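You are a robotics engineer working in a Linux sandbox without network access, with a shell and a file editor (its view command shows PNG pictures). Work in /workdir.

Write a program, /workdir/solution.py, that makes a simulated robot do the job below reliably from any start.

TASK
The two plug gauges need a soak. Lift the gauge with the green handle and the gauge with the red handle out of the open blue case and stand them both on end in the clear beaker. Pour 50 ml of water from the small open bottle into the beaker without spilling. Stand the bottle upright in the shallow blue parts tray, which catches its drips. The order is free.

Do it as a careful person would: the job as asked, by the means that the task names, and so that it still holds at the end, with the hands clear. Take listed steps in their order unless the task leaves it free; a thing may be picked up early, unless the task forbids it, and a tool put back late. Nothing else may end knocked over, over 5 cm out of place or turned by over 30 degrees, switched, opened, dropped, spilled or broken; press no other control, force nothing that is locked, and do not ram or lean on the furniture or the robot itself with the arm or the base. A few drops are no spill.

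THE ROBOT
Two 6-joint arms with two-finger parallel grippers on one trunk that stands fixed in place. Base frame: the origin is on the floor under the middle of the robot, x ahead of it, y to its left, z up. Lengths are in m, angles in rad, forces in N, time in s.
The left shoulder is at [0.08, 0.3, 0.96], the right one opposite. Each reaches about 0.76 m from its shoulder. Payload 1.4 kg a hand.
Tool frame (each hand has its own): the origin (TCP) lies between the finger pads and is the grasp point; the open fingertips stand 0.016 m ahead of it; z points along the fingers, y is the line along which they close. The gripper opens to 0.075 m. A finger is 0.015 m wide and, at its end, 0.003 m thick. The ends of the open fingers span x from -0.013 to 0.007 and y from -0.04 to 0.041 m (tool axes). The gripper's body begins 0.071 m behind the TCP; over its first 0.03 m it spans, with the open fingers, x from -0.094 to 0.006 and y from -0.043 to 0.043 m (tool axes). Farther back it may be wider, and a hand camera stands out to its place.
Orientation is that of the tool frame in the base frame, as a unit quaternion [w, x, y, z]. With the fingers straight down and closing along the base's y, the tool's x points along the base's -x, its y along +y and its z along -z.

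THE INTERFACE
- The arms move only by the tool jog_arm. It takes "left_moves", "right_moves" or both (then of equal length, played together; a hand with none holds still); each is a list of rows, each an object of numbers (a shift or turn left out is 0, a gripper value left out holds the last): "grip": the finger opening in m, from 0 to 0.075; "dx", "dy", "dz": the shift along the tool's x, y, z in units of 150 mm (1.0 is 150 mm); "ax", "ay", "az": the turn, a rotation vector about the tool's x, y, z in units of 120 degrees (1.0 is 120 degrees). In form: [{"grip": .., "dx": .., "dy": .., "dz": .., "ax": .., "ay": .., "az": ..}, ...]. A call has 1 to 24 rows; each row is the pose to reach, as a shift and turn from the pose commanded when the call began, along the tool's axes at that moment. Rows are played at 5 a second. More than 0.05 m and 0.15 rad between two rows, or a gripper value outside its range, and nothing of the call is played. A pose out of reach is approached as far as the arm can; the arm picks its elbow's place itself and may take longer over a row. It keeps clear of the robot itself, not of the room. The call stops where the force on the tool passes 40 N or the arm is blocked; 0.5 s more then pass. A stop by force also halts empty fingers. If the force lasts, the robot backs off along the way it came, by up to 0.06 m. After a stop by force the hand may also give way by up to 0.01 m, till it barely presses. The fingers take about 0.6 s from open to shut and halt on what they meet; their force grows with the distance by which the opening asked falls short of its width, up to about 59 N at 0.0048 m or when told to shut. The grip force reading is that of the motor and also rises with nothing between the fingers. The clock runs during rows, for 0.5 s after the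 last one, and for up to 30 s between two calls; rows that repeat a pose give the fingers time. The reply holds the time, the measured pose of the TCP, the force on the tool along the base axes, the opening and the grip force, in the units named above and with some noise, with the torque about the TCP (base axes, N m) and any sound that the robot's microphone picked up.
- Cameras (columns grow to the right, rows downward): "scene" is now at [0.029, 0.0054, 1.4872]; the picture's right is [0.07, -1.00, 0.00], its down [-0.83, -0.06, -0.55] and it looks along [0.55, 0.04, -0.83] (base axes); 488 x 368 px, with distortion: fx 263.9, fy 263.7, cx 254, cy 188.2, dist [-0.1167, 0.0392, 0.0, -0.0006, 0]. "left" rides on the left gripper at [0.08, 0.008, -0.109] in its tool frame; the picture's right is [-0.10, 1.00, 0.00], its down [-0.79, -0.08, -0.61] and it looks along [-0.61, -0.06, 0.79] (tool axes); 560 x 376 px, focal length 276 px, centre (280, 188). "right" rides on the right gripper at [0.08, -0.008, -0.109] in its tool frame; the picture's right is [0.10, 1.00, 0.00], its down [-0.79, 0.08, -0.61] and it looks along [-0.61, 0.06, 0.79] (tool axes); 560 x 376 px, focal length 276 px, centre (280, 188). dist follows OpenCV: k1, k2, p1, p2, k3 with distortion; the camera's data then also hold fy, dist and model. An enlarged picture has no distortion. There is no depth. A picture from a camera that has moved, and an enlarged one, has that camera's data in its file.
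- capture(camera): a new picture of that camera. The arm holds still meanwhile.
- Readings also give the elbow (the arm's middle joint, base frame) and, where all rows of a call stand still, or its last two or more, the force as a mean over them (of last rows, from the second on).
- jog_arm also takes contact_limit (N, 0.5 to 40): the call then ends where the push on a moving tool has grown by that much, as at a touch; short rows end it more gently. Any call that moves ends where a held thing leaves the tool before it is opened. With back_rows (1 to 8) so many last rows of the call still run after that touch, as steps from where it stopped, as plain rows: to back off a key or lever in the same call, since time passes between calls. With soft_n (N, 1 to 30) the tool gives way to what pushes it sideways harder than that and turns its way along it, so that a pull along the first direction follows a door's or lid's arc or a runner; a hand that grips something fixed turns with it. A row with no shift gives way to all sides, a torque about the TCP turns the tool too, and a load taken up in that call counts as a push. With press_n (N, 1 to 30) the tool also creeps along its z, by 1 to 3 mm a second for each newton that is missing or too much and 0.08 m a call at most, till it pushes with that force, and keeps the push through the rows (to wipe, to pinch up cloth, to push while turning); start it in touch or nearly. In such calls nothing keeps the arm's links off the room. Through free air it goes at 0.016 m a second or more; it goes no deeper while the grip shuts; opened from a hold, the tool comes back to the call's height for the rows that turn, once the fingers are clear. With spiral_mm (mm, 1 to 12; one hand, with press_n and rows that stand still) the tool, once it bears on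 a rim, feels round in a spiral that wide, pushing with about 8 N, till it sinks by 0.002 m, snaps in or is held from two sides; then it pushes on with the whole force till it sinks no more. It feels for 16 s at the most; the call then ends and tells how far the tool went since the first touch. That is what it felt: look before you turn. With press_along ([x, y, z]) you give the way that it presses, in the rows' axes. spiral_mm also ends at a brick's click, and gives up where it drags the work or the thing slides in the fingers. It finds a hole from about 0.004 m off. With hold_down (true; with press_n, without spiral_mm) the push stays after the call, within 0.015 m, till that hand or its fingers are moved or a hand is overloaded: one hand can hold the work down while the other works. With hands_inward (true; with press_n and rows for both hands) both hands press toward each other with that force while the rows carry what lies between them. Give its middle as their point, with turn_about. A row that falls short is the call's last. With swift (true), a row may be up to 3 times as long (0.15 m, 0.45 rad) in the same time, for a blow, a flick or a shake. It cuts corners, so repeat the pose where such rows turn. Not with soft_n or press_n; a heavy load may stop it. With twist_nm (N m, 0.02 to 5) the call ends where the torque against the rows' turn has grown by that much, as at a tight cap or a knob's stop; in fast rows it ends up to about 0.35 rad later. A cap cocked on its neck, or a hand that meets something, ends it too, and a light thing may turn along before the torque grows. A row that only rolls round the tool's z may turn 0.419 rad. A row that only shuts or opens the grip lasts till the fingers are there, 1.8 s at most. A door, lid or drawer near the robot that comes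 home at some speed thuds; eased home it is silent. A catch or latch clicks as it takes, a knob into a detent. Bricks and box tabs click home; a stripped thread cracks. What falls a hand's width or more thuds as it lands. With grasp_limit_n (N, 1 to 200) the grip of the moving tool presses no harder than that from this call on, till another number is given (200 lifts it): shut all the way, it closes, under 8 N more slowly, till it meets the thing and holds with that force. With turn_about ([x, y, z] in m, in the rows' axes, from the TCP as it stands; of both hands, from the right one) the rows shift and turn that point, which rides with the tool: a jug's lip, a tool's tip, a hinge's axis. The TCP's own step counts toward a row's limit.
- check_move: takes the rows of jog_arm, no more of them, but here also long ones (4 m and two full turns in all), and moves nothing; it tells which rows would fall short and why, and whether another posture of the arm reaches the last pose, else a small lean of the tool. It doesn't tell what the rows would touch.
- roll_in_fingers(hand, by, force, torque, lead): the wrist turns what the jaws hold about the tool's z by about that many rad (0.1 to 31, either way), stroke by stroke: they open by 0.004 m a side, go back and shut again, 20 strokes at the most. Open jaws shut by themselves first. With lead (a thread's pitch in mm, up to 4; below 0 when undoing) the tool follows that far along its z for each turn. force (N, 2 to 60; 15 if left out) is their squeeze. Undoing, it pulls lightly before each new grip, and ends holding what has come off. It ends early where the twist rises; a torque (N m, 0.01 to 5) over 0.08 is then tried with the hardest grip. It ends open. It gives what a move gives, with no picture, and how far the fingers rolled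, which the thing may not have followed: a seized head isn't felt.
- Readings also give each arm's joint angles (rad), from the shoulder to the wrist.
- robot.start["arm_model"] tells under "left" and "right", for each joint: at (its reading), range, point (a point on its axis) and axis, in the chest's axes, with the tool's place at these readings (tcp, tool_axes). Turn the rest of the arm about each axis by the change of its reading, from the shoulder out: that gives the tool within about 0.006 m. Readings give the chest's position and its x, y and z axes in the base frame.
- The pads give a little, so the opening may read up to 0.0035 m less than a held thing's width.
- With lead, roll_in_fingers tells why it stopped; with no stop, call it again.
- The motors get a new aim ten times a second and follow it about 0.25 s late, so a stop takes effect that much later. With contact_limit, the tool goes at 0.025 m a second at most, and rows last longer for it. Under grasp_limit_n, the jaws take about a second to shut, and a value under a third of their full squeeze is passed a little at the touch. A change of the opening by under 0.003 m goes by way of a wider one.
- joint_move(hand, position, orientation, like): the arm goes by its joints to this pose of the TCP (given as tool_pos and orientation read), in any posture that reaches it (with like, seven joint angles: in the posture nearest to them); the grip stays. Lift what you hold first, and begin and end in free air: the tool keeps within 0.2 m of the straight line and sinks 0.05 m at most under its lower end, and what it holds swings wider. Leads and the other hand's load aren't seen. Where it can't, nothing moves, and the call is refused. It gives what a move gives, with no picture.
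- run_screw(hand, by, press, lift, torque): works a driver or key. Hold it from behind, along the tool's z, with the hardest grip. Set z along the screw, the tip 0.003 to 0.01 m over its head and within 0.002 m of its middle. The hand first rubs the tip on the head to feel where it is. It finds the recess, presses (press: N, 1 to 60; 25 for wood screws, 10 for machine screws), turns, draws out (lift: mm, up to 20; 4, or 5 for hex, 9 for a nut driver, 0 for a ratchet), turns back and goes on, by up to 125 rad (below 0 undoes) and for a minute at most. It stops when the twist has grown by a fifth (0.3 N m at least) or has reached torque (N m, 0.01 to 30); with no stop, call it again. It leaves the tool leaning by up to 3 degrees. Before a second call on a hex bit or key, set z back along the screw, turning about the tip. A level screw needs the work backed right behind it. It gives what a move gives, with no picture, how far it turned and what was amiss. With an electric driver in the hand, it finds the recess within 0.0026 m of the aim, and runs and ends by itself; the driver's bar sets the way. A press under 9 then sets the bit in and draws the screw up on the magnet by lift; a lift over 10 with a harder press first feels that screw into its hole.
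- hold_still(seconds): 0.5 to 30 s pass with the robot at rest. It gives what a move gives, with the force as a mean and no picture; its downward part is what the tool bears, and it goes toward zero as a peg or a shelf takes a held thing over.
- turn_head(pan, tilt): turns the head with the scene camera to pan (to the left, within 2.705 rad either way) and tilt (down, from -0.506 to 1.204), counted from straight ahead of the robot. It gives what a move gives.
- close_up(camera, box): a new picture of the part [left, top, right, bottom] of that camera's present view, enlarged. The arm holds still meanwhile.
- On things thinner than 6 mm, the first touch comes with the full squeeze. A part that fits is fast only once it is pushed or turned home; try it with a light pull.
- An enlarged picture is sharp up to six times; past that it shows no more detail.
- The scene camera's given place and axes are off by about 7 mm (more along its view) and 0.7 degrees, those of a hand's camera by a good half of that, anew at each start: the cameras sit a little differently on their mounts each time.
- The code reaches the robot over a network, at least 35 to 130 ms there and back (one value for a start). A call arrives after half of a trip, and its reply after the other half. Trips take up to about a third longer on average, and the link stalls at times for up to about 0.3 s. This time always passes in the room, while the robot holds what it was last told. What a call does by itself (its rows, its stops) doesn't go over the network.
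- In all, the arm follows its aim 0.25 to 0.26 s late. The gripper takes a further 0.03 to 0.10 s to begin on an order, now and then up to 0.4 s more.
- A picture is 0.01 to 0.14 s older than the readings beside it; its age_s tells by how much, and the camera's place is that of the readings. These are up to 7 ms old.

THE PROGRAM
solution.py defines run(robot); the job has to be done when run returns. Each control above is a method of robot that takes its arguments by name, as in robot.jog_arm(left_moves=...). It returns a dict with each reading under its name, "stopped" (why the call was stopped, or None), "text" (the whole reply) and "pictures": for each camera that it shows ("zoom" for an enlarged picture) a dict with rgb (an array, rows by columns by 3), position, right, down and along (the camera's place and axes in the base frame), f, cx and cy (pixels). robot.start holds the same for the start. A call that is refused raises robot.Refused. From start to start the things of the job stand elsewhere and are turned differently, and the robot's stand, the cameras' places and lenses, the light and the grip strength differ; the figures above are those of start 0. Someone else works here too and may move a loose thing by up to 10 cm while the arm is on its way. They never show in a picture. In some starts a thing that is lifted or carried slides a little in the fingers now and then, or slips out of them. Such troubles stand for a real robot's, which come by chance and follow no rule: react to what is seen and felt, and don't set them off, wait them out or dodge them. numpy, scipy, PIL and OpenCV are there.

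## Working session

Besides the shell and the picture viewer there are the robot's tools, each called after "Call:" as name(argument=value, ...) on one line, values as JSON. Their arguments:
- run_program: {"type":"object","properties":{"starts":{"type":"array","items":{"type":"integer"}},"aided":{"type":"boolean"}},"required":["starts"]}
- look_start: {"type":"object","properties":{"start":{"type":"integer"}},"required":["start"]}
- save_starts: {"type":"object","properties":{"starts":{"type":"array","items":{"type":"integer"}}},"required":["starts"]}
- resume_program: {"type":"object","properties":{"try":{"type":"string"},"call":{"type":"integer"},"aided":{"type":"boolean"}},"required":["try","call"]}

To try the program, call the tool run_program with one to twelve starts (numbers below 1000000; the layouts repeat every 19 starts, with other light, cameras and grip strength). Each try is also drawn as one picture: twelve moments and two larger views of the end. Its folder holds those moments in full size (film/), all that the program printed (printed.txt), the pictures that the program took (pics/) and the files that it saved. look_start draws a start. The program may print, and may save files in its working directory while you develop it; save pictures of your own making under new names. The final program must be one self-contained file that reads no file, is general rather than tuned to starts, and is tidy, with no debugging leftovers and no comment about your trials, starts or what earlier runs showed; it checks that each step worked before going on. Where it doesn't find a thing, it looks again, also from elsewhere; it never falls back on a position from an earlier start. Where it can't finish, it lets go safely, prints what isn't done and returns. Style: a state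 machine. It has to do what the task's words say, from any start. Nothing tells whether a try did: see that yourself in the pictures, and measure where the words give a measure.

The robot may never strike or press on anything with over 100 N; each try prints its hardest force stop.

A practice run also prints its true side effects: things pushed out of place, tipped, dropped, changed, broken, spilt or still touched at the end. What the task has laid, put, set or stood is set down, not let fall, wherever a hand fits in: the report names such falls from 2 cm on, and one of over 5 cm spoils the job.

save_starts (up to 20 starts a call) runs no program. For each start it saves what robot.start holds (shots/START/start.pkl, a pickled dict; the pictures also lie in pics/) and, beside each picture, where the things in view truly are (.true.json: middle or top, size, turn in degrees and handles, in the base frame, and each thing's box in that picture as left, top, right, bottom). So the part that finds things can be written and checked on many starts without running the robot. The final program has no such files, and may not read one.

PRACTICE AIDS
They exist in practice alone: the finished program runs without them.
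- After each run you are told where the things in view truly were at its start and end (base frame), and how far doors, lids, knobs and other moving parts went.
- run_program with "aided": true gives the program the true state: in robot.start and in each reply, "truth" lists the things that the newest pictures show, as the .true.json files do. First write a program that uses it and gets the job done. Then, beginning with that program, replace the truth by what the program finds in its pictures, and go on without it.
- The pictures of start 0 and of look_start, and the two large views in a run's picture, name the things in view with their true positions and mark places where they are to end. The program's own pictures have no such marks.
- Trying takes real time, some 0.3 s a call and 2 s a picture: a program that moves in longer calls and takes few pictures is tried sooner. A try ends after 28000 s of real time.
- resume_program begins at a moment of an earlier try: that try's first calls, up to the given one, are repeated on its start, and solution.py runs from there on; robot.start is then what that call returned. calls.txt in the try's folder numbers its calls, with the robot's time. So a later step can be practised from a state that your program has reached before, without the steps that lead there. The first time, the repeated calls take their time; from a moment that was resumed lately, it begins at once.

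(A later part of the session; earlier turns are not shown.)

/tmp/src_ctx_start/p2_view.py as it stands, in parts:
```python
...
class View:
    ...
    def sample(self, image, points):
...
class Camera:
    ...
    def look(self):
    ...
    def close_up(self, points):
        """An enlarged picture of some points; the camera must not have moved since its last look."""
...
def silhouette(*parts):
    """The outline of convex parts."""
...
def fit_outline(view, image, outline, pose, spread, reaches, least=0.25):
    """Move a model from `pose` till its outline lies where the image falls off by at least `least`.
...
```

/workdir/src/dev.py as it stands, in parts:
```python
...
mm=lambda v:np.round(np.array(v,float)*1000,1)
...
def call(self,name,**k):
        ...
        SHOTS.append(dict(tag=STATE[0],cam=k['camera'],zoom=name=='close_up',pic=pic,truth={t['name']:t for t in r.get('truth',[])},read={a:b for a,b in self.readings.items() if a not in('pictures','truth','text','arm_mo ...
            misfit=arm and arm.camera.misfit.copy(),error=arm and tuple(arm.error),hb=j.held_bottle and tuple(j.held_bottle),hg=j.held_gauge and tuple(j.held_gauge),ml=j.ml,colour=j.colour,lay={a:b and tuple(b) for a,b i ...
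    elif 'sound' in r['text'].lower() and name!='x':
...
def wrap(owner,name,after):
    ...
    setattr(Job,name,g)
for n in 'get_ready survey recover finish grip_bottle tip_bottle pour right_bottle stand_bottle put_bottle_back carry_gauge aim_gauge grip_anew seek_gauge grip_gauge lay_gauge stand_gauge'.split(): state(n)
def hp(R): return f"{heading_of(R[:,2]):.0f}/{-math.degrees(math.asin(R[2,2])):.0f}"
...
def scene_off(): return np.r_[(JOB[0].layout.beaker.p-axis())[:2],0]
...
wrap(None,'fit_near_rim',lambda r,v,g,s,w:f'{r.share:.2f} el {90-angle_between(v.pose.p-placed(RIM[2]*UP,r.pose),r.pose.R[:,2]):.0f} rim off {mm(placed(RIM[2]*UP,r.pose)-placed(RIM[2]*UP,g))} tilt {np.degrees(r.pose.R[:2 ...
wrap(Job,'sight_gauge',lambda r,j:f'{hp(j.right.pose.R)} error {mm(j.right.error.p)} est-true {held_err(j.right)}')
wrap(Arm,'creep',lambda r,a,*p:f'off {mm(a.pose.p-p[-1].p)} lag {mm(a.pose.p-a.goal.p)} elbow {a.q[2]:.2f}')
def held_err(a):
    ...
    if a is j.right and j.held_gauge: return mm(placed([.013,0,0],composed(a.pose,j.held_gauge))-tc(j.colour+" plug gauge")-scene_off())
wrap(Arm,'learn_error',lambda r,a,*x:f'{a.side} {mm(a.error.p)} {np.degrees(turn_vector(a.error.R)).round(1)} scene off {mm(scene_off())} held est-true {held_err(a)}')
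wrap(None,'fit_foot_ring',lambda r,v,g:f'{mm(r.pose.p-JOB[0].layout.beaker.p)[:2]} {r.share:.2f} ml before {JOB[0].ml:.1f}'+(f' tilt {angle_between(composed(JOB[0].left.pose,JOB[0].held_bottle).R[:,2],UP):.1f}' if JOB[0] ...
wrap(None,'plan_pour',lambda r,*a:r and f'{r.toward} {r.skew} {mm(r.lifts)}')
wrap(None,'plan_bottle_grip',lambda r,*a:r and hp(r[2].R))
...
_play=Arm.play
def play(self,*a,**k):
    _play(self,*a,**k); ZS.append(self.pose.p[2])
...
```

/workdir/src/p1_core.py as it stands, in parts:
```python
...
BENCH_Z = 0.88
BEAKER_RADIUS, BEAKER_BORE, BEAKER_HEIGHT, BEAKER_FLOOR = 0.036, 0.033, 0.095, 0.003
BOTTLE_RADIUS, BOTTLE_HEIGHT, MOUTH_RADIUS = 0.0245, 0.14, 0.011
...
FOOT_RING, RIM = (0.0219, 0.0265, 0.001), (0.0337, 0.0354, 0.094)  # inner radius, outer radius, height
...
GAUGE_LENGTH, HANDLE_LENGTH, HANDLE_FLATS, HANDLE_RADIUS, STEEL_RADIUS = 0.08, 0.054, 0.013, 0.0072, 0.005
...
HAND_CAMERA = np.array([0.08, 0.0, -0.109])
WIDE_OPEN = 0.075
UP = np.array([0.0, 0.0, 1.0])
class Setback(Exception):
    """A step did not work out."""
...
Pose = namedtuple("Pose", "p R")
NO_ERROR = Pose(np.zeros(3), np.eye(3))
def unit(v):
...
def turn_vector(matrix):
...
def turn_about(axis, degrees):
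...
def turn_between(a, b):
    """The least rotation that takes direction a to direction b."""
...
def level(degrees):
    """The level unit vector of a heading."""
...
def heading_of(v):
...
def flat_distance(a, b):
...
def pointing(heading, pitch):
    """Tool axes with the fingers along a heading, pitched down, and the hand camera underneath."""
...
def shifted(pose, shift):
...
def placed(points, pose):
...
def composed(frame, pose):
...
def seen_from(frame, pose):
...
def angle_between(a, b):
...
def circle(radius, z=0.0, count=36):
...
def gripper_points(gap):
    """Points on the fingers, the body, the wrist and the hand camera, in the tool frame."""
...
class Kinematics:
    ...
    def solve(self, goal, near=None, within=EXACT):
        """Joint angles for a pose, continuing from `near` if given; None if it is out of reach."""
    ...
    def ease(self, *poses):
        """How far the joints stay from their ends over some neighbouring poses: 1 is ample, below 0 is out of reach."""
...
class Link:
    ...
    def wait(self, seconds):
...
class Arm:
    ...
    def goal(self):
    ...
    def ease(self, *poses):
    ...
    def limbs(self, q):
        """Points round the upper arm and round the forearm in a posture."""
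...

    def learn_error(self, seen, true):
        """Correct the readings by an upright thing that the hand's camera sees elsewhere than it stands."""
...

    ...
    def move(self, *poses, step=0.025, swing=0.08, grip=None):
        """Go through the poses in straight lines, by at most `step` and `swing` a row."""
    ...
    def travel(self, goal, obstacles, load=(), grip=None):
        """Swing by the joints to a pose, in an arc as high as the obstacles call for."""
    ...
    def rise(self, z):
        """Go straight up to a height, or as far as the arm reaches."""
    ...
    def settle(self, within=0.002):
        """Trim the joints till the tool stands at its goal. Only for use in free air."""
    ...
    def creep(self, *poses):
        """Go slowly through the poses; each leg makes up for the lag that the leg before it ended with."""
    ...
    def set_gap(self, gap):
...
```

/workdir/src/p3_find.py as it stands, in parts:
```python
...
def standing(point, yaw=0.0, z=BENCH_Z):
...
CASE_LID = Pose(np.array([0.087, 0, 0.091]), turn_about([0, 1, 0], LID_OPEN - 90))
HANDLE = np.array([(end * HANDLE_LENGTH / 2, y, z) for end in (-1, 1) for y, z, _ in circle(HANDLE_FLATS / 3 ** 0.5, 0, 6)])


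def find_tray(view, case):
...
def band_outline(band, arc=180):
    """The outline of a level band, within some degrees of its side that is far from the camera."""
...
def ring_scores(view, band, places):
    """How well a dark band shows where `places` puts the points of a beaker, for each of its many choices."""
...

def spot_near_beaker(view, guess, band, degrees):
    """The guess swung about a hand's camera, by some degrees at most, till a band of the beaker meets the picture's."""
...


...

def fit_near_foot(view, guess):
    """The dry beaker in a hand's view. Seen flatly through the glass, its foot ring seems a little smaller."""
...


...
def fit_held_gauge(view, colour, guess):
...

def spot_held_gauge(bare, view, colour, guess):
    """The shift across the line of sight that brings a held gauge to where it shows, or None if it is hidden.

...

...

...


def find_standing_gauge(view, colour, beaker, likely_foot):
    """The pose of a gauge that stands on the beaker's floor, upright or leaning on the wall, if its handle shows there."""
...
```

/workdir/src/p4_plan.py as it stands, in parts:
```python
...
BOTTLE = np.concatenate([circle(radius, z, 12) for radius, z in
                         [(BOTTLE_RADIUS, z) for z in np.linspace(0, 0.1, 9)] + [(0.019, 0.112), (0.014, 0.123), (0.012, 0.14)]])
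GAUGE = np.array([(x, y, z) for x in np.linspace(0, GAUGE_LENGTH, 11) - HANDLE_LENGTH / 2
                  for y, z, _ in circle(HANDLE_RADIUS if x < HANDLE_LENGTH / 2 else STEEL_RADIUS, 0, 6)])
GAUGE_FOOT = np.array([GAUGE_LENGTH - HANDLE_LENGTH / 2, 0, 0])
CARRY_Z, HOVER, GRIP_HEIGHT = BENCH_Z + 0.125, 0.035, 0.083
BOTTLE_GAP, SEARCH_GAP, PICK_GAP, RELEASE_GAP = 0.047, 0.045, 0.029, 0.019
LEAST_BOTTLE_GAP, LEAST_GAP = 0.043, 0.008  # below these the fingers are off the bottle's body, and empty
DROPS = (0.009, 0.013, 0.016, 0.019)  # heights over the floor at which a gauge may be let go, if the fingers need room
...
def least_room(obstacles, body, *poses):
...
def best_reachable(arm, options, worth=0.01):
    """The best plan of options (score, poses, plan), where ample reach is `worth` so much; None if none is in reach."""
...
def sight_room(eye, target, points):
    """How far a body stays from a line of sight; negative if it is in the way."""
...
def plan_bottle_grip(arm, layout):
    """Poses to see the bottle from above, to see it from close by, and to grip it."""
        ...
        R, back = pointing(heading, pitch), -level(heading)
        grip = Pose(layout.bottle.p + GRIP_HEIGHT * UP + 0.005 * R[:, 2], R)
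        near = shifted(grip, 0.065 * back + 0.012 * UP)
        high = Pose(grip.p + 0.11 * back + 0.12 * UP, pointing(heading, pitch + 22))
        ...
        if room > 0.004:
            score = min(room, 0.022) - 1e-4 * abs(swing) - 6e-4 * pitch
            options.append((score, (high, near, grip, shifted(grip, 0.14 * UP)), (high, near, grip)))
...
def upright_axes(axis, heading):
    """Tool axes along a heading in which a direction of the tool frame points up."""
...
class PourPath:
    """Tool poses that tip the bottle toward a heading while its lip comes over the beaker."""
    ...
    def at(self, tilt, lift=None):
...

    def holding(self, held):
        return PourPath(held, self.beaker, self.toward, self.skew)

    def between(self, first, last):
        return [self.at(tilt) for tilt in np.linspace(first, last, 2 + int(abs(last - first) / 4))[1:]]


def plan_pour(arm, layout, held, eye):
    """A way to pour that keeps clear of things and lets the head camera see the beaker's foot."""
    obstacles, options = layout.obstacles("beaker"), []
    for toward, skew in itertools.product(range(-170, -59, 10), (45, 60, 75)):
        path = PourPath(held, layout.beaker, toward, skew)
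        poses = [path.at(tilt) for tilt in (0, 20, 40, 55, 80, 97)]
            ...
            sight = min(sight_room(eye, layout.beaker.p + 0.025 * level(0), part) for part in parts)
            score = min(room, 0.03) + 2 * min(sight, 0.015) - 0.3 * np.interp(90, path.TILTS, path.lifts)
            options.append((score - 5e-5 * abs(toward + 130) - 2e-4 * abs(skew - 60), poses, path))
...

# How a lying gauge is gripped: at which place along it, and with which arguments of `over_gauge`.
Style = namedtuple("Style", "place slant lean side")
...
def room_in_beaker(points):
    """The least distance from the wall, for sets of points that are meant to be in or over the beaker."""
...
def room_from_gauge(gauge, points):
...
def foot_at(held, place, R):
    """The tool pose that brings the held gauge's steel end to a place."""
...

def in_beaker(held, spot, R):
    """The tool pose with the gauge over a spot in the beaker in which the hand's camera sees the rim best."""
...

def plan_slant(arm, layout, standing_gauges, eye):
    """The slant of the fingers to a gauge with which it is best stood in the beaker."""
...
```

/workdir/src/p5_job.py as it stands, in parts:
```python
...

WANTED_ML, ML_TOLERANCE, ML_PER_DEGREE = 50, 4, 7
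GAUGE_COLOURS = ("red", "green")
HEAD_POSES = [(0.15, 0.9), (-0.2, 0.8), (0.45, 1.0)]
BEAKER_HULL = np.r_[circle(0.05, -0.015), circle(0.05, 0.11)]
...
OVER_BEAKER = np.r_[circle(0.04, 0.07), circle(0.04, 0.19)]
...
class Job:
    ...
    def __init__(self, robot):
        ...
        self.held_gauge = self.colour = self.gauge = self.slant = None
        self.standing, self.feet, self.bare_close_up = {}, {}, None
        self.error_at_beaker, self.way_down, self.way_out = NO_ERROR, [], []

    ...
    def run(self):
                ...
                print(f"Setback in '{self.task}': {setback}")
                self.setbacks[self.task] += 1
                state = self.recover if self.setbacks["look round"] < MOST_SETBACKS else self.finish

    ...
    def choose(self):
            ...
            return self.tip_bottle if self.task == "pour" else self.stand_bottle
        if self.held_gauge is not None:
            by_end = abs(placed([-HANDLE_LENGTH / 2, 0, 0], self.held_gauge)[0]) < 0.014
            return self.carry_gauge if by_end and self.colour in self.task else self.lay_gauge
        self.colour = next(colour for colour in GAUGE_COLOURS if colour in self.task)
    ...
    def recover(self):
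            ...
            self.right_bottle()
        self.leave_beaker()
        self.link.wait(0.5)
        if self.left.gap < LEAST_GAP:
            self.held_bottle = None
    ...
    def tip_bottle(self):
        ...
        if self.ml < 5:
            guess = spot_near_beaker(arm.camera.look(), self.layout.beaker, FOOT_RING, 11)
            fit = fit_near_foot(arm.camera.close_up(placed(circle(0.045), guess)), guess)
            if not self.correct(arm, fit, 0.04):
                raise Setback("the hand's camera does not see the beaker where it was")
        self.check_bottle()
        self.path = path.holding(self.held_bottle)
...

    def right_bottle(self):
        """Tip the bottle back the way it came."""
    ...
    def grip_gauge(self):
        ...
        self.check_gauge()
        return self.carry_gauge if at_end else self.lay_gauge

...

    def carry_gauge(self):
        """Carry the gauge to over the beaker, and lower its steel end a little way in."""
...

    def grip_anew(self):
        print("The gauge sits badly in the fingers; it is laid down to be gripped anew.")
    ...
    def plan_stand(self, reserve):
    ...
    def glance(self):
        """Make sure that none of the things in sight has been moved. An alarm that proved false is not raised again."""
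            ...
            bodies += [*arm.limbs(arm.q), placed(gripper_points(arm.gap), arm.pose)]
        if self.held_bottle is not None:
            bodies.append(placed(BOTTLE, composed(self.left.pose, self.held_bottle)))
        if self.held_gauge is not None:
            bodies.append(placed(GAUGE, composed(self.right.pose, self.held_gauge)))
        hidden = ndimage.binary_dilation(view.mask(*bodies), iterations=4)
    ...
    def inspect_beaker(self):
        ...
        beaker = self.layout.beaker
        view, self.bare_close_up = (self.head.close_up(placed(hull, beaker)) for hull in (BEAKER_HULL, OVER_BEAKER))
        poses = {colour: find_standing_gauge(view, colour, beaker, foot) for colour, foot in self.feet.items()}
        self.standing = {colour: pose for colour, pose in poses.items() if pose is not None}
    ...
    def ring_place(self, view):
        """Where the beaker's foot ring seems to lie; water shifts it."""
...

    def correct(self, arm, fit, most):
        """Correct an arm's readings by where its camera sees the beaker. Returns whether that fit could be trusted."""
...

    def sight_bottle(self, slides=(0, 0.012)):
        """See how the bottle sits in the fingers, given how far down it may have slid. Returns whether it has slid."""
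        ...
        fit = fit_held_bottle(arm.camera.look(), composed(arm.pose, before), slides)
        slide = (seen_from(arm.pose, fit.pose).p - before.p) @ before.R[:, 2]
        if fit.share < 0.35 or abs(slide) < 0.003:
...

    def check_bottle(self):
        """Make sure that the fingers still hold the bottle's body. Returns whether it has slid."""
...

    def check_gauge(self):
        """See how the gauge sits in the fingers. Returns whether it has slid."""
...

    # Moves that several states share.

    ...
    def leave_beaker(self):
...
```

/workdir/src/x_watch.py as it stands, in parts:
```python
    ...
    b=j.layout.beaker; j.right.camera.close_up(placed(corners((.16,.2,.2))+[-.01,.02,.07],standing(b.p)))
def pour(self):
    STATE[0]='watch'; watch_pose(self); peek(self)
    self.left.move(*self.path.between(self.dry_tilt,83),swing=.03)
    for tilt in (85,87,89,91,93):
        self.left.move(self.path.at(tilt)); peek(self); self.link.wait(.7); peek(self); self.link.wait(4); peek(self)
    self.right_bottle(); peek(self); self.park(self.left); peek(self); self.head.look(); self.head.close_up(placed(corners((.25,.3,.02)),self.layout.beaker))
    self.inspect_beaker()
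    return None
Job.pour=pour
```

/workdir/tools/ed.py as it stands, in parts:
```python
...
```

View /workdir/view/a.png

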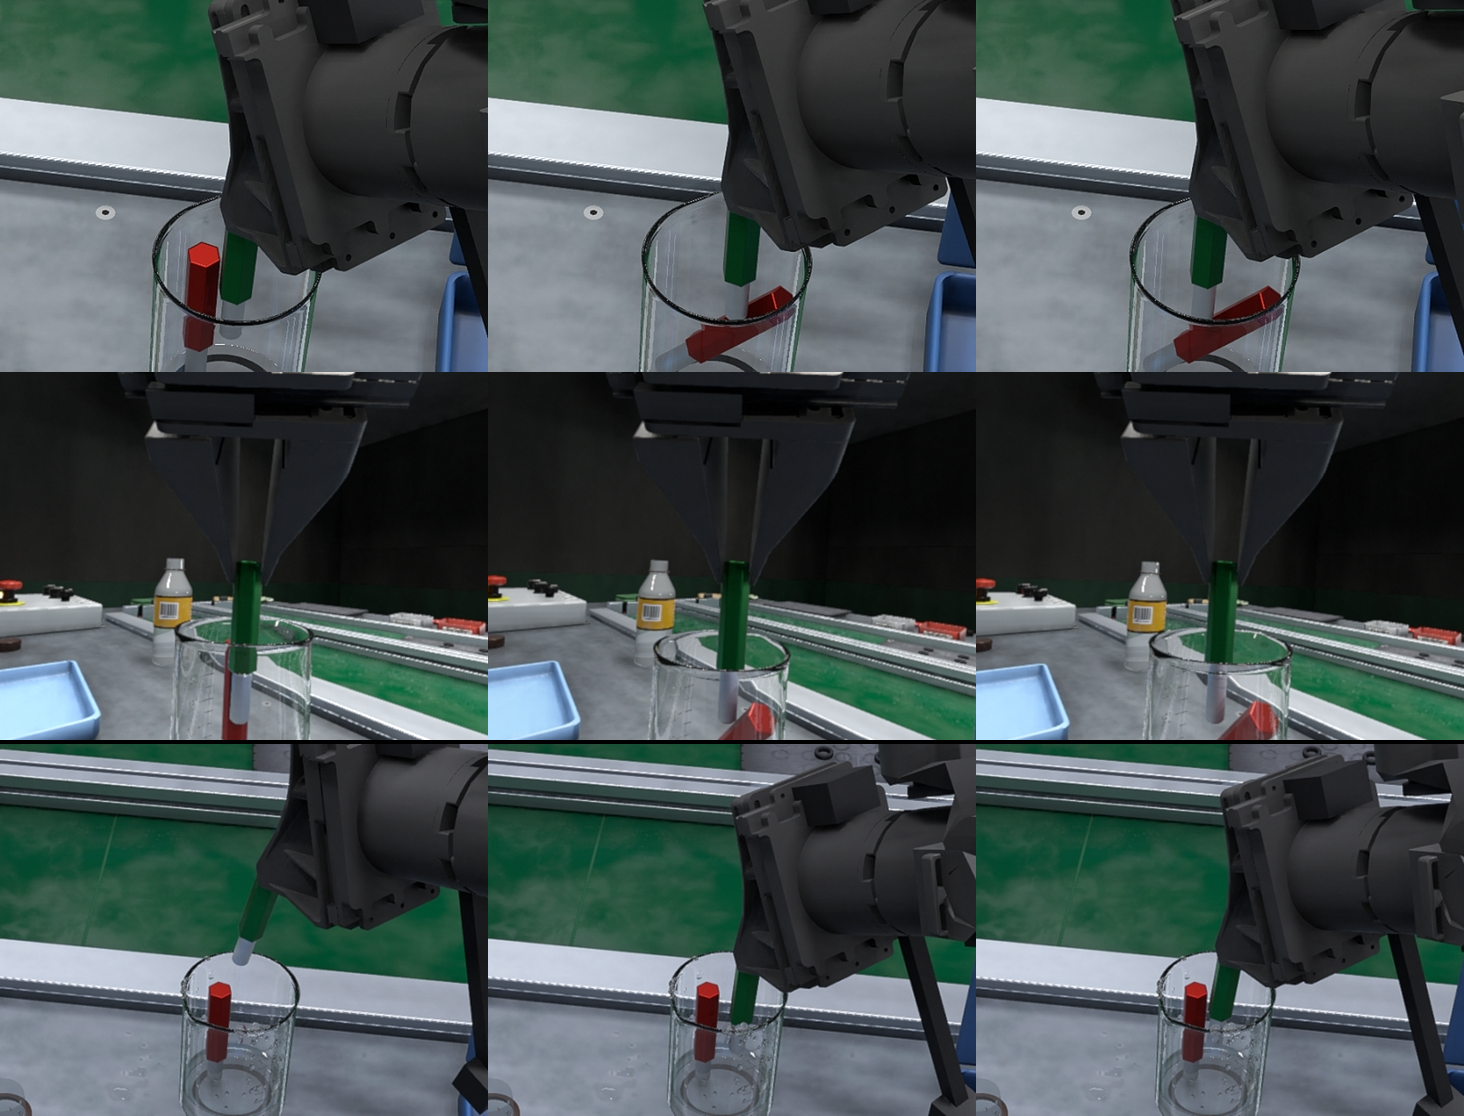

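```bash
cd /workdir && cp -r src /tmp/src_before_stereo && cat > /tmp/e4.py <<'E'
exec(open('/workdir/tools/ed.py').read())
sub('p1_core',
 (('    def learn_error','    def play'),'''    def learn_error(self, point, way, true_point, true_way):
        """Correct the readings, by which a point and a direction that are tied to the tool seem to be elsewhere."""
        swing, tool = turn_between(way, true_way), self.pose.p
        self.error = Pose(self.error.p + true_point + swing @ (tool - point) - tool, swing @ self.error.R)

'''))
sub('p3_find',
 (('def spot_near_beaker','def fit_near_foot'),'''def spot_near_beaker(view, guess, bands, degrees):
    """The guess swung about a hand's camera, by some degrees at most, till bands of the beaker meet the picture's."""
    angles = np.radians(np.linspace(-degrees, degrees, 111))
    swings = Rotation.from_rotvec([view.pose.R @ (a, b, 0) for a in angles for b in angles]).as_matrix()
    eye = view.pose.p
    scores = sum(ring_scores(view, band, lambda points: eye + (placed(points, guess) - eye) @ swings.transpose(0, 2, 1))
                 for band in bands)
    swing = swings[np.argmax(scores)]
    return Pose(eye + swing @ (guess.p - eye), swing @ guess.R)


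def fit_near_rim(view, guess):
    """The beaker in the view of a hand that looks at its mouth from the side."""
    shade = -view.shade(1.0)
    pose = fit_outline(view, shade, band_outline(RIM), guess, (0.015, 0.015, 0.015, 0.02, 0.02, 0), (20, 10), 0.12).pose
    return fit_outline(view, shade, rim_outline, pose, (0.01, 0.01, 0.01, 0.05, 0.05, 0.1), (8, 5, 4, 4), 0.12)


'''),
 (('def spot_held_gauge','def find_standing_gauge'),'''def lower_handle(view, pose):
    marks = silhouette(HANDLE)(view, pose)
    return marks[marks[:, 0] > -0.008]


def spot_held_gauge(bare, view, colour, guess, within):
    """Fit a held gauge in the view of a camera that stands still; the fit says nothing about its distance.

    The gauge shows as a change from the bare view: a coloured handle that ends in lighter steel.
    """
    rays = view.rays(np.dstack(np.meshgrid(*map(np.arange, view.size))))
    before = np.dstack([bare.sample(channel, view.pose.p + rays) for channel in cv2.split(bare.rgb)])
    change = cv2.GaussianBlur(np.log((view.rgb + 8) / (before + 8)), (0, 0), 1.2)
    change = np.minimum(np.abs(change - np.median(change, axis=(0, 1))).max(axis=2) / 0.3, 1)
    joint, down = placed(GAUGE_JOINT, guess), guess.R[:, 0]
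    side, sight = unit(np.cross(down, joint - view.pose.p)), turn_between(UP, joint - view.pose.p)
    shifts = np.array(list(itertools.product(np.arange(-within, within, 0.0008), repeat=2))) @ sight[:, :2].T

    def mean(image, alongs, besides):
        points = [joint + along * down + beside * side for along, beside in itertools.product(alongs, besides)]
        return view.sample(image, shifts[:, None] + points).mean(axis=1)

    handle, steel = (np.linspace(-0.02, -0.004, 4), (-0.005, 0, 0.005)), (np.linspace(0.009, 0.027, 5), (-0.003, 0, 0.003))
    around = (handle[0], (-0.0095, 0.0095)), (steel[0], (-0.0075, 0.0075)), ((0.035, 0.039), steel[1])
    paint, shade = view.paint(colour), view.shade(1.2)
    scores = mean(change, *handle) + mean(change, *steel) - 2 * np.mean([mean(change, *part) for part in around], axis=0)
    scores += mean(paint, *handle) - mean(paint, *steel) + np.clip(mean(shade, *steel) - mean(shade, *handle), 0, 0.7)
    guess = shifted(guess, shifts[np.argmax(scores)])
    return fit_outline(view, paint * change, lower_handle, guess, (0.004, 0.004, 0.004, 0, 0.07, 0.07), (10, 6, 4, 3))


def cross_sights(views, gauges):
    """The place of a gauge's joint and its direction, from its poses in two views, and how far the views disagree."""
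    rays = [unit(placed(GAUGE_JOINT, gauge) - view.pose.p) for view, gauge in zip(views, gauges)]
    across = [np.eye(3) - np.outer(ray, ray) for ray in rays]
    joint = np.linalg.solve(sum(across), sum(part @ view.pose.p for part, view in zip(across, views)))
    way = unit(np.cross(*(np.cross(ray, gauge.R[:, 0]) for ray, gauge in zip(rays, gauges))))
    return joint, way * np.sign(-way[2]), 2 * np.linalg.norm(across[0] @ (joint - views[0].pose.p))


'''),
 ('''for y, z, _ in circle(HANDLE_FLATS / 3 ** 0.5, 0, 6)])
''','''for y, z, _ in circle(HANDLE_FLATS / 3 ** 0.5, 0, 6)])
GAUGE_JOINT, GAUGE_FOOT = np.array([HANDLE_LENGTH / 2, 0, 0]), np.array([GAUGE_LENGTH - HANDLE_LENGTH / 2, 0, 0])
'''))
sub('p4_plan',
 ('GAUGE_FOOT = np.array([GAUGE_LENGTH - HANDLE_LENGTH / 2, 0, 0])\n',''),
 ('GRIP_HEIGHT * UP + 0.005 * R[:, 2], R)','GRIP_HEIGHT * UP - 0.002 * R[:, 2], R)'),
 ('near = shifted(grip, 0.065 * back + 0.012 * UP)','near = shifted(grip, 0.06 * back + 0.012 * UP)'),
 ('1e-4 * abs(swing) - 6e-4 * pitch','1e-4 * abs(swing) - 9e-4 * pitch'),
 (('    def holding','    def between'),'''    def holding(self, held):
        return PourPath(held, self.beaker, self.toward, self.skew)

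    def stream_room(self):
        """How far the fingers stay from the falling water."""
        pose = self.at(90)
        lip = placed(BOTTLE_HEIGHT * UP, composed(pose, self.held)) - MOUTH_RADIUS * UP
        points = placed(gripper_points(BOTTLE_GAP), pose)
        below = points[points[:, 2] < lip[2] + 0.002]
        return min((sight_room(top, top - UP, below) for top in (lip, lip + 0.02 * level(self.toward)) if len(below)), default=1)

'''),
 ('itertools.product(range(-170, -59, 10), (45, 60, 75))','itertools.product(range(-150, -69, 5), (30, 38, 45, 53, 60, 70))'),
 (('            score = min(room, 0.03) + 2 * min(sight','# How a lying'),'''            score = min(room, 0.03) + 2 * min(sight, 0.015) + 3 * min(path.stream_room(), 0.02)
            options.append((score - 0.3 * np.interp(90, path.TILTS, path.lifts), poses, path))
    return best_reachable(arm, options, 0.025)


'''),
 (('def in_beaker','def plan_slant'),'''def plan_watch(arm, layout, eye):
    """A pose in which a free hand's camera sees the beaker's mouth from the side, and the head still sees it too."""
    mouth, obstacles, body, options = layout.beaker.p + BEAKER_HEIGHT * UP, layout.obstacles(), gripper_points(WIDE_OPEN), []
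    for swing, pitch, steeper in itertools.product(range(45, 106, 10), (22, 29, 36), (14, 24)):
        heading = heading_of(mouth - eye) - swing
        camera, R = mouth - 0.39 * pointing(heading, pitch)[:, 2], pointing(heading, pitch + steeper)
        pose = Pose(camera - R @ HAND_CAMERA, R)
        q = arm.kinematics.solve(pose)
        if q is not None and least_room(obstacles, body, pose) > 0.04:
            sights = [sight_room(eye, mouth + 0.04 * UP, part) for part in (*arm.limbs(q), placed(body, pose))]
            sights.append(0.03 + sight_room(camera, mouth, placed(BOTTLE, layout.bottle)))
            options.append((min(*sights, 0.08) - 4e-4 * abs(swing - 85) + 1e-3 * pitch, [pose], pose))
    return best_reachable(arm, options)


# Tool poses with the gauge over the beaker, with its steel inside, and on the rest of its way down.
Stand = namedtuple("Stand", "score high middle way_down")


def plan_gauge_stand(arm, layout, held, standing_gauges, eye, reserve):
    """How to lower the held gauge upright into the beaker, in the head's sight and with reach in reserve.

    The first gauge goes to the far side, which leaves room for the second.
    """
    beaker, obstacles, body, options = layout.beaker.p, layout.obstacles("beaker"), gripper_points(RELEASE_GAP), []
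    inner = np.r_[body[(body[:, 2] > -0.04) & (body[:, 0] > -0.012)], placed(GAUGE, held)] - placed(GAUGE_FOOT, held)
    spots = np.array(list(itertools.product(np.arange(-0.014, 0.021, 0.002), np.arange(-0.015, 0.016, 0.003), DROPS)))
    bearing, palm = arm.bearing(beaker), body[(body[:, 2] < -0.045) & (body[:, 0] < 0.01)]
    for swing, lean in itertools.product((0, 12, 25, 40), (0, 3, -3, -6, -10)):
        heading = max(bearing - 10, heading_of(beaker - eye) + 30) + swing
        R, flatter, half_flatter = (turn_about(level(heading + 90), lean - less) @ upright_axes(-held.R[:, 0], heading)
                                    for less in (0, 12, 5))
        feet = spots @ turn_about(UP, heading).T + BEAKER_FLOOR * UP
        points = feet[:, None] + np.r_[inner @ R.T, circle(STEEL_RADIUS, -0.008, 6)]
        room = np.min([room_in_beaker(points), *(room_from_gauge(other, beaker + points) for other in standing_gauges)], axis=0)
        scores = np.interp(room, (-0.03, 0.004, 0.0075, 0.03), (-0.06, 0.008, 0.0115, 0.014))
        scores -= np.interp(spots[:, 2], DROPS, (0, 0.001, 0.003, 0.0065)) + np.interp(abs(lean), (0, 3, 10), (0, 0.0015, 0.009))
        scores -= 0 if standing_gauges else 0.5 * np.hypot(spots[:, 0] - 0.016, spots[:, 1])
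        best = np.argmax(scores)
        spot = beaker + feet[best]
        down = foot_at(held, spot, R)
        around = least_room(obstacles, body, down)
        if room[best] < 0.001 or around < 0.004:
            continue
        way_down = [shifted(down, height * UP) for height in (0.024, 0.012, 0)]
        for cost, over, within in ((0, R, R), (0.0002, flatter, R), (0.0005, flatter, half_flatter)):
            high, middle = (foot_at(held, standing(spot, z=BENCH_Z + BEAKER_HEIGHT + height).p, axes)
                            for height, axes in ((0.028, over), (-0.022, within)))
            sight = sight_room(eye, placed(GAUGE_JOINT, composed(middle, held)), placed(palm, middle))
            score = scores[best] + 0.4 * min(around, 0.016) - 2e-5 * abs(swing - 12) - cost
            score += np.interp(sight, (-0.01, 0, 0.006), (-0.012, -0.0015, 0))
            score += 0.0015 * (abs(heading - heading_of(arm.goal.R[:, 2])) < 5)
            reached = [shifted(pose, reserve * level(bearing)) for pose in (way_down[0], middle, high)]
            options.append((score, reached, Stand(score, high, middle, way_down)))
    return best_reachable(arm, options, 0.003)


'''))
sub('p5_job',
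 ('self.standing, self.feet, self.bare_close_up = {}, {}, None','self.standing, self.feet, self.bare_close_ups = {}, {}, []'),
 ('self.error_at_beaker, self.way_down, self.way_out = NO_ERROR, [], []','self.error_at_beaker, self.stand, self.way_out = NO_ERROR, None, []'),
 ('''        if self.held_gauge is not None:
            by_end''','''        if self.held_bottle is not None:
            return self.put_bottle_back
        if self.held_gauge is not None:
            by_end'''),
 ('return self.carry_gauge if by_end','return self.post_watch if by_end'),
 ('return self.carry_gauge if at_end','return self.post_watch if at_end'),
 ('self.layout.beaker, FOOT_RING, 11)','self.layout.beaker, [FOOT_RING], 11)'),
 ('''            if not self.correct(arm, fit, 0.04):
                raise Setback("the hand's camera does not see the beaker where it was")
''','''            self.correct_left(fit)
'''),
 (('    def pour(self)','    def right_bottle'),'''    def pour(self):
        """Tip the bottle farther little by little, and read the level each time the water has come to rest."""
        hull, tilt = placed(BEAKER_HULL, self.layout.beaker), self.dry_tilt
        start_ml, start_ring = self.ml, self.ring_place(self.head.close_up(hull))
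        while self.ml < AIM_ML - 1.5:
            if tilt > 103:
                raise Setback("no more water comes")
            if self.check_bottle():
                self.path = self.path.holding(self.held_bottle)
            tilt += float(np.clip(0.75 * (AIM_ML - self.ml) / ML_PER_DEGREE, 0.3, 2))
            self.dry_tilt = max(tilt - 6, self.dry_tilt)
            self.left.move(self.path.at(tilt))
            readings = []
            for pause in (2.5, 1.5, 0.5, 0.5, 0.5, 0.5):
                self.link.wait(pause)
                view = self.head.close_up(hull)
                readings.append(start_ml + self.ml_between(view, start_ring, self.ring_place(view)))
                self.ml = float(np.median(readings[-4:]))
                if self.ml < 2 or len(readings) > 2 and (max(readings) < 28 or min(readings) > WANTED_ML):
                    break
        return self.right_bottle

'''),
 ('WANTED_ML, ML_TOLERANCE, ML_PER_DEGREE = 50, 4, 7','WANTED_ML, ML_TOLERANCE, ML_PER_DEGREE = 50, 4, 7\nAIM_ML = WANTED_ML - 1  # a little water runs after the last reading'),
 (('    def carry_gauge','    def grip_anew'),'''    def post_watch(self):
        """Set the left hand's camera to watch the beaker's mouth: with the head, it will see the gauge in depth."""
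        arm, beaker = self.left, self.layout.beaker
        arm.error = NO_ERROR
        pose = plan_watch(arm, self.layout, self.eye)
        if pose is None:
            raise Setback("no place to watch the beaker from")
        arm.travel(pose, self.layout.obstacles(), grip=WIDE_OPEN)
        arm.settle(0.005)
        self.glance()
        guess = spot_near_beaker(arm.camera.look(), beaker, [RIM, FOOT_RING], 10)
        self.correct_left(fit_near_rim(arm.camera.close_up(placed(circle(0.05, RIM[2]), guess)), guess))
        arm.camera.look()
        self.bare_close_ups = self.views_over_beaker()
        return self.carry_gauge

    def carry_gauge(self):
        arm = self.right
        arm.error = self.error_at_beaker
        plan = self.plan_stand(0.004)
        if plan is None:
            return self.grip_anew
        arm.rise(BENCH_Z + 0.08)
        arm.travel(plan.high, self.layout.obstacles(), placed(GAUGE, self.held_gauge))
        return self.aim_gauge

    def aim_gauge(self):
        """Bring the gauge exactly over its spot in the beaker."""
        arm = self.right
        for attempt in range(5):
            self.check_gauge()
            self.sight_gauge(0.015 if attempt else 0.04)
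            self.stand = self.plan_stand(0.002)
            if self.stand is None:
                return self.grip_anew
            high, pose = self.stand.high, arm.pose
            if flat_distance(high.p, pose.p) < 0.005 and angle_between(high.R[:, 2], pose.R[:, 2]) < 4:
                self.error_at_beaker = arm.error
                return self.stand_gauge
            arm.creep(shifted(high, 0.005 * UP), high)
        raise Setback("the gauge does not come to rest over its spot")

    def stand_gauge(self):
        """Lower the gauge to the beaker's floor, with another look on the way, and let it go."""
        arm, (_, high, middle, (*above, down)) = self.right, self.stand
        self.way_out = [above[0], middle, high]
        arm.creep(Pose((high.p + middle.p) / 2, middle.R), middle)
        if self.sight_gauge(0.012) > 0.007:
            raise Setback("the gauge is not where it should be")
        arm.creep(*above, down)
        self.feel_gauge()
        if arm.pose.p[2] - down.p[2] > 0.007:
            raise Setback("the gauge did not go down into the beaker")
        self.feet[self.colour] = placed(GAUGE_FOOT, composed(arm.pose, self.held_gauge)) - self.layout.beaker.p
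        arm.set_gap(RELEASE_GAP)
        self.held_gauge = None
        self.link.wait(0.5)
        self.leave_beaker()
        return self.survey

'''),
 ('''        self.leave_beaker()
        self.setbacks[self.task] += 1
''','''        self.setbacks[self.task] += 1
'''),
 ('''        view, self.bare_close_up = (self.head.close_up(placed(hull, beaker)) for hull in (BEAKER_HULL, OVER_BEAKER))
''','''        view = self.head.close_up(placed(BEAKER_HULL, beaker))
'''),
 (('    def correct(self','    def sight_bottle'),'''    def correct_left(self, fit):
        """Correct the left arm's readings by where its camera sees the beaker."""
        arm, before = self.left, self.left.error
        arm.learn_error(fit.pose.p, fit.pose.R[:, 2], self.layout.beaker.p, UP)
        if fit.share < 0.4 or np.linalg.norm(arm.error.p - before.p) > 0.045:
            arm.error = before
            raise Setback("the hand's camera does not see the beaker where it was")

    def views_over_beaker(self):
        return [camera.close_up(placed(OVER_BEAKER, self.layout.beaker)) for camera in (self.head, self.left.camera)]

    def sight_gauge(self, within):
        """Correct the right arm's readings by where the head and the left hand see its gauge. Returns by how far."""
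        self.glance()
        views, gauge = self.views_over_beaker(), composed(self.right.pose, self.held_gauge)
        fits = [spot_held_gauge(bare, view, self.colour, gauge, within) for bare, view in zip(self.bare_close_ups, views)]
        joint, way, discord = cross_sights(views, [fit.pose for fit in fits])
        if min(fit.share for fit in fits) < 0.3 or discord > 0.006 or angle_between(way, gauge.R[:, 0]) > 12:
            raise Setback("the cameras do not both see the gauge over the beaker")
        self.right.learn_error(placed(GAUGE_JOINT, gauge), gauge.R[:, 0], joint, way)
        return np.linalg.norm(joint - placed(GAUGE_JOINT, gauge))

'''),
 (('    def check_gauge','    # Moves that'),'''    def feel_gauge(self):
        if self.right.gap < LEAST_GAP:
            raise Setback("the gauge slipped out of the fingers")

    def check_gauge(self):
        """Make sure that the gauge is still held, and see how it sits in the fingers."""
        arm = self.right
        self.feel_gauge()
        fit = fit_held_gauge(arm.camera.look(), self.colour, composed(arm.pose, self.held_gauge))
        if fit.share > 0.35:
            self.held_gauge = seen_from(arm.pose, fit.pose)

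'''),
 (('''        slide = (seen_from(arm.pose, fit.pose).p''','    def check_bottle'),'''        seen = seen_from(arm.pose, fit.pose)
        if fit.share < 0.35 or np.linalg.norm(seen.p - before.p) < 0.0035:
            return False
        self.held_bottle = seen
        return True

'''))
s=open('/workdir/src/dev.py').read()
s=s.replace("carry_gauge aim_gauge","post_watch carry_gauge aim_gauge")
import re
s=re.sub(r"wrap\(None,'fit_near_rim'.*\n","wrap(None,'fit_near_rim',lambda r,v,g:f'{r.share:.2f} el {90-angle_between(v.pose.p-placed(RIM[2]*UP,r.pose),r.pose.R[:,2]):.0f} rim off {mm(placed(RIM[2]*UP,r.pose)-placed(RIM[2]*UP,g))}')\nwrap(None,'plan_watch',lambda r,*a:r and hp(r.R))\nSH=[]\nwrap(None,'spot_held_gauge',lambda r,*a:SH.append(round(r.share,2)))\nwrap(None,'cross_sights',lambda r,*a:f'shares {SH[-2:]} discord {mm(r[2])} lean {np.degrees(r[1][:2]).round(1)}')\n",s)
s=s.replace("lambda r,j:f'{hp(j.right.pose.R)} error {mm(j.right.error.p)} est-true {held_err(j.right)}'","lambda r,j,w:f'{hp(j.right.pose.R)} by {mm(r)} error {mm(j.right.error.p)} {np.degrees(turn_vector(j.right.error.R)).round(1)} est-true {held_err(j.right)}'")
s=s.replace("lambda r,a,*x:f'{a.side} {mm(a.error.p)} {np.degrees(turn_vector(a.error.R)).round(1)} scene off {mm(scene_off())} held est-true {held_err(a)}'","lambda r,a,*x:None if a.side=='right' else f'{mm(a.error.p)} {np.degrees(turn_vector(a.error.R)).round(1)} scene off {mm(scene_off())}'")
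s=s.replace("f'{r.toward} {r.skew} {mm(r.lifts)}'","f'{r.toward} {r.skew} {mm(r.lifts)} stream {mm(r.stream_room())}'")
s=s.replace("misfit=arm and","rerr=tuple(j.right.error),misfit=arm and")
open('/workdir/src/dev.py','w').write(s)
E
python /tmp/e4.py && cat > /tmp/b3.py <<'E'
exec(open('/workdir/tools/lib.py').read())
from multiprocessing import Pool
def one(k):
    s,T,L,A,lay=fake(k); eye=np.array(s['pictures']['scene']['position']); t0=time.time()
    high,near,grip=plan_bottle_grip(L,lay); held=seen_from(grip,lay.bottle); lay.bottle=None
    path=plan_pour(L,lay,held,eye); t1=time.time()-t0
    q=L.kinematics.solve(path.at(90)); poses=[path.at(t) for t in (0,20,40,55,80,97)]
    sight=min(sight_room(eye,lay.beaker.p+.025*level(0),p) for p in L.limbs(q)+[placed(path.body,p) for p in poses[-2:]])
    out=f'{k} {hp(grip.R)} bk {lay.beaker.p[:2].round(2)} pour {path.toward} {path.skew} e{L.ease(*poses):.1f} sight {1000*sight:.0f} stream {1000*path.stream_room():.0f} lift {1000*path.lifts[6]:.0f} {t1:.1f}s'
    lay.bottle=standing(lay.tray.p); w=plan_watch(L,lay,eye)
    if w is None: return out+' no watch'
    cam=placed(HAND_CAMERA,w); mouth=lay.beaker.p+.095*UP; q=L.kinematics.solve(w); B=placed(gripper_points(.075),w)
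    out+=f' | watch {hp(w.R)} el {90-angle_between(cam-mouth,UP):.0f} rays {angle_between(cam-mouth,eye-mouth):.0f} e{L.ease(w):.1f} head {1000*min(sight_room(eye,mouth+.04*UP,p) for p in (*L.limbs(q),B)):.0f} bottle {1000*sight_room(cam,mouth,placed(BOTTLE,lay.bottle)):.0f} axis {1000*np.hypot(*(B-mouth)[:,:2].T).min():.0f}'
    return out
with Pool(2) as p: print('\n'.join(p.map(one,range(19))))
E
time python /tmp/b3.py
```

```text
0 16/24 bk [ 0.53 -0.  ] pour -110 38 e0.9 sight 18 stream 17 lift 25 4.4s | watch -46/50 el 36 rays 35 e0.7 head 89 bottle 144 axis 148
1 -52/28 bk [0.46 0.07] pour -100 30 e1.0 sight 14 stream 17 lift 25 3.4s | watch -38/50 el 36 rays 35 e1.0 head 84 bottle 84 axis 148
2 34/20 bk [0.47 0.02] pour -100 30 e1.0 sight 11 stream 35 lift 25 2.3s | watch -62/43 el 29 rays 52 e1.0 head 152 bottle 92 axis 183
3 -41/24 bk [0.42 0.05] pour -95 30 e1.0 sight 5 stream 18 lift 25 3.3s | watch -48/50 el 36 rays 42 e0.3 head 103 bottle 103 axis 148
4 -17/28 bk [0.61 0.03] pour -105 53 e0.4 sight 7 stream 19 lift 30 4.1s | watch -54/43 el 29 rays 46 e0.7 head 132 bottle 63 axis 183
5 12/24 bk [0.44 0.1 ] pour -90 30 e1.0 sight 8 stream 18 lift 25 4.2s | watch -34/50 el 36 rays 35 e0.9 head 79 bottle 96 axis 148
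6 -29/24 bk [ 0.46 -0.  ] pour -110 30 e1.0 sight 10 stream 18 lift 25 1.9s | watch -47/50 el 36 rays 35 e1.0 head 81 bottle 99 axis 148
7 -33/24 bk [0.51 0.03] pour -100 38 e1.0 sight 17 stream 17 lift 25 1.9s | watch -43/50 el 36 rays 35 e1.0 head 87 bottle 102 axis 148
8 -13/28 bk [0.43 0.06] pour -100 30 e1.0 sight 9 stream 17 lift 25 2.6s | watch -41/50 el 36 rays 35 e0.9 head 79 bottle 125 axis 148
9 11/24 bk [0.41 0.07] pour -95 30 e1.0 sight 7 stream 18 lift 25 3.9s | watch -48/43 el 29 rays 46 e1.0 head 121 bottle 62 axis 183
10 8/24 bk [0.57 0.1 ] pour -100 38 e1.0 sight 22 stream 17 lift 25 3.3s | watch -38/43 el 29 rays 39 e1.0 head 100 bottle 56 axis 183
11 -10/20 bk [ 0.53 -0.01] pour -110 38 e1.0 sight 13 stream 20 lift 25 4.4s | watch -58/43 el 29 rays 46 e1.0 head 128 bottle 73 axis 183
12 -20/24 bk [0.48 0.01] pour -105 30 e1.0 sight 12 stream 18 lift 25 2.9s | watch -63/43 el 29 rays 52 e1.0 head 152 bottle 85 axis 183
13 -3/24 bk [0.6  0.11] pour -90 53 e1.0 sight 18 stream 21 lift 28 3.3s | watch -44/43 el 29 rays 46 e1.0 head 133 bottle 76 axis 183
14 -43/24 bk [0.52 0.  ] pour -110 38 e1.0 sight 16 stream 17 lift 25 3.6s | watch -47/50 el 36 rays 35 e0.8 head 87 bottle 103 axis 148
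15 10/24 bk [0.53 0.01] pour -105 38 e0.9 sight 15 stream 17 lift 25 3.1s | watch -43/50 el 36 rays 35 e0.9 head 87 bottle 151 axis 148
16 -2/24 bk [ 0.55 -0.01] pour -110 45 e1.0 sight 14 stream 16 lift 25 3.4s | watch -57/43 el 29 rays 46 e1.0 head 130 bottle 61 axis 183
17 -39/24 bk [0.55 0.03] pour -105 45 e1.0 sight 17 stream 16 lift 25 2.3s | watch -55/43 el 29 rays 46 e1.0 head 131 bottle 46 axis 183
18 -45/28 bk [0.55 0.06] pour -90 53 e1.0 sight 13 stream 19 lift 30 3.0s | watch -38/50 el 36 rays 35 e0.9 head 91 bottle 75 axis 148
real	0m40.426s
user	1m14.033s
sys	0m0.897s
```

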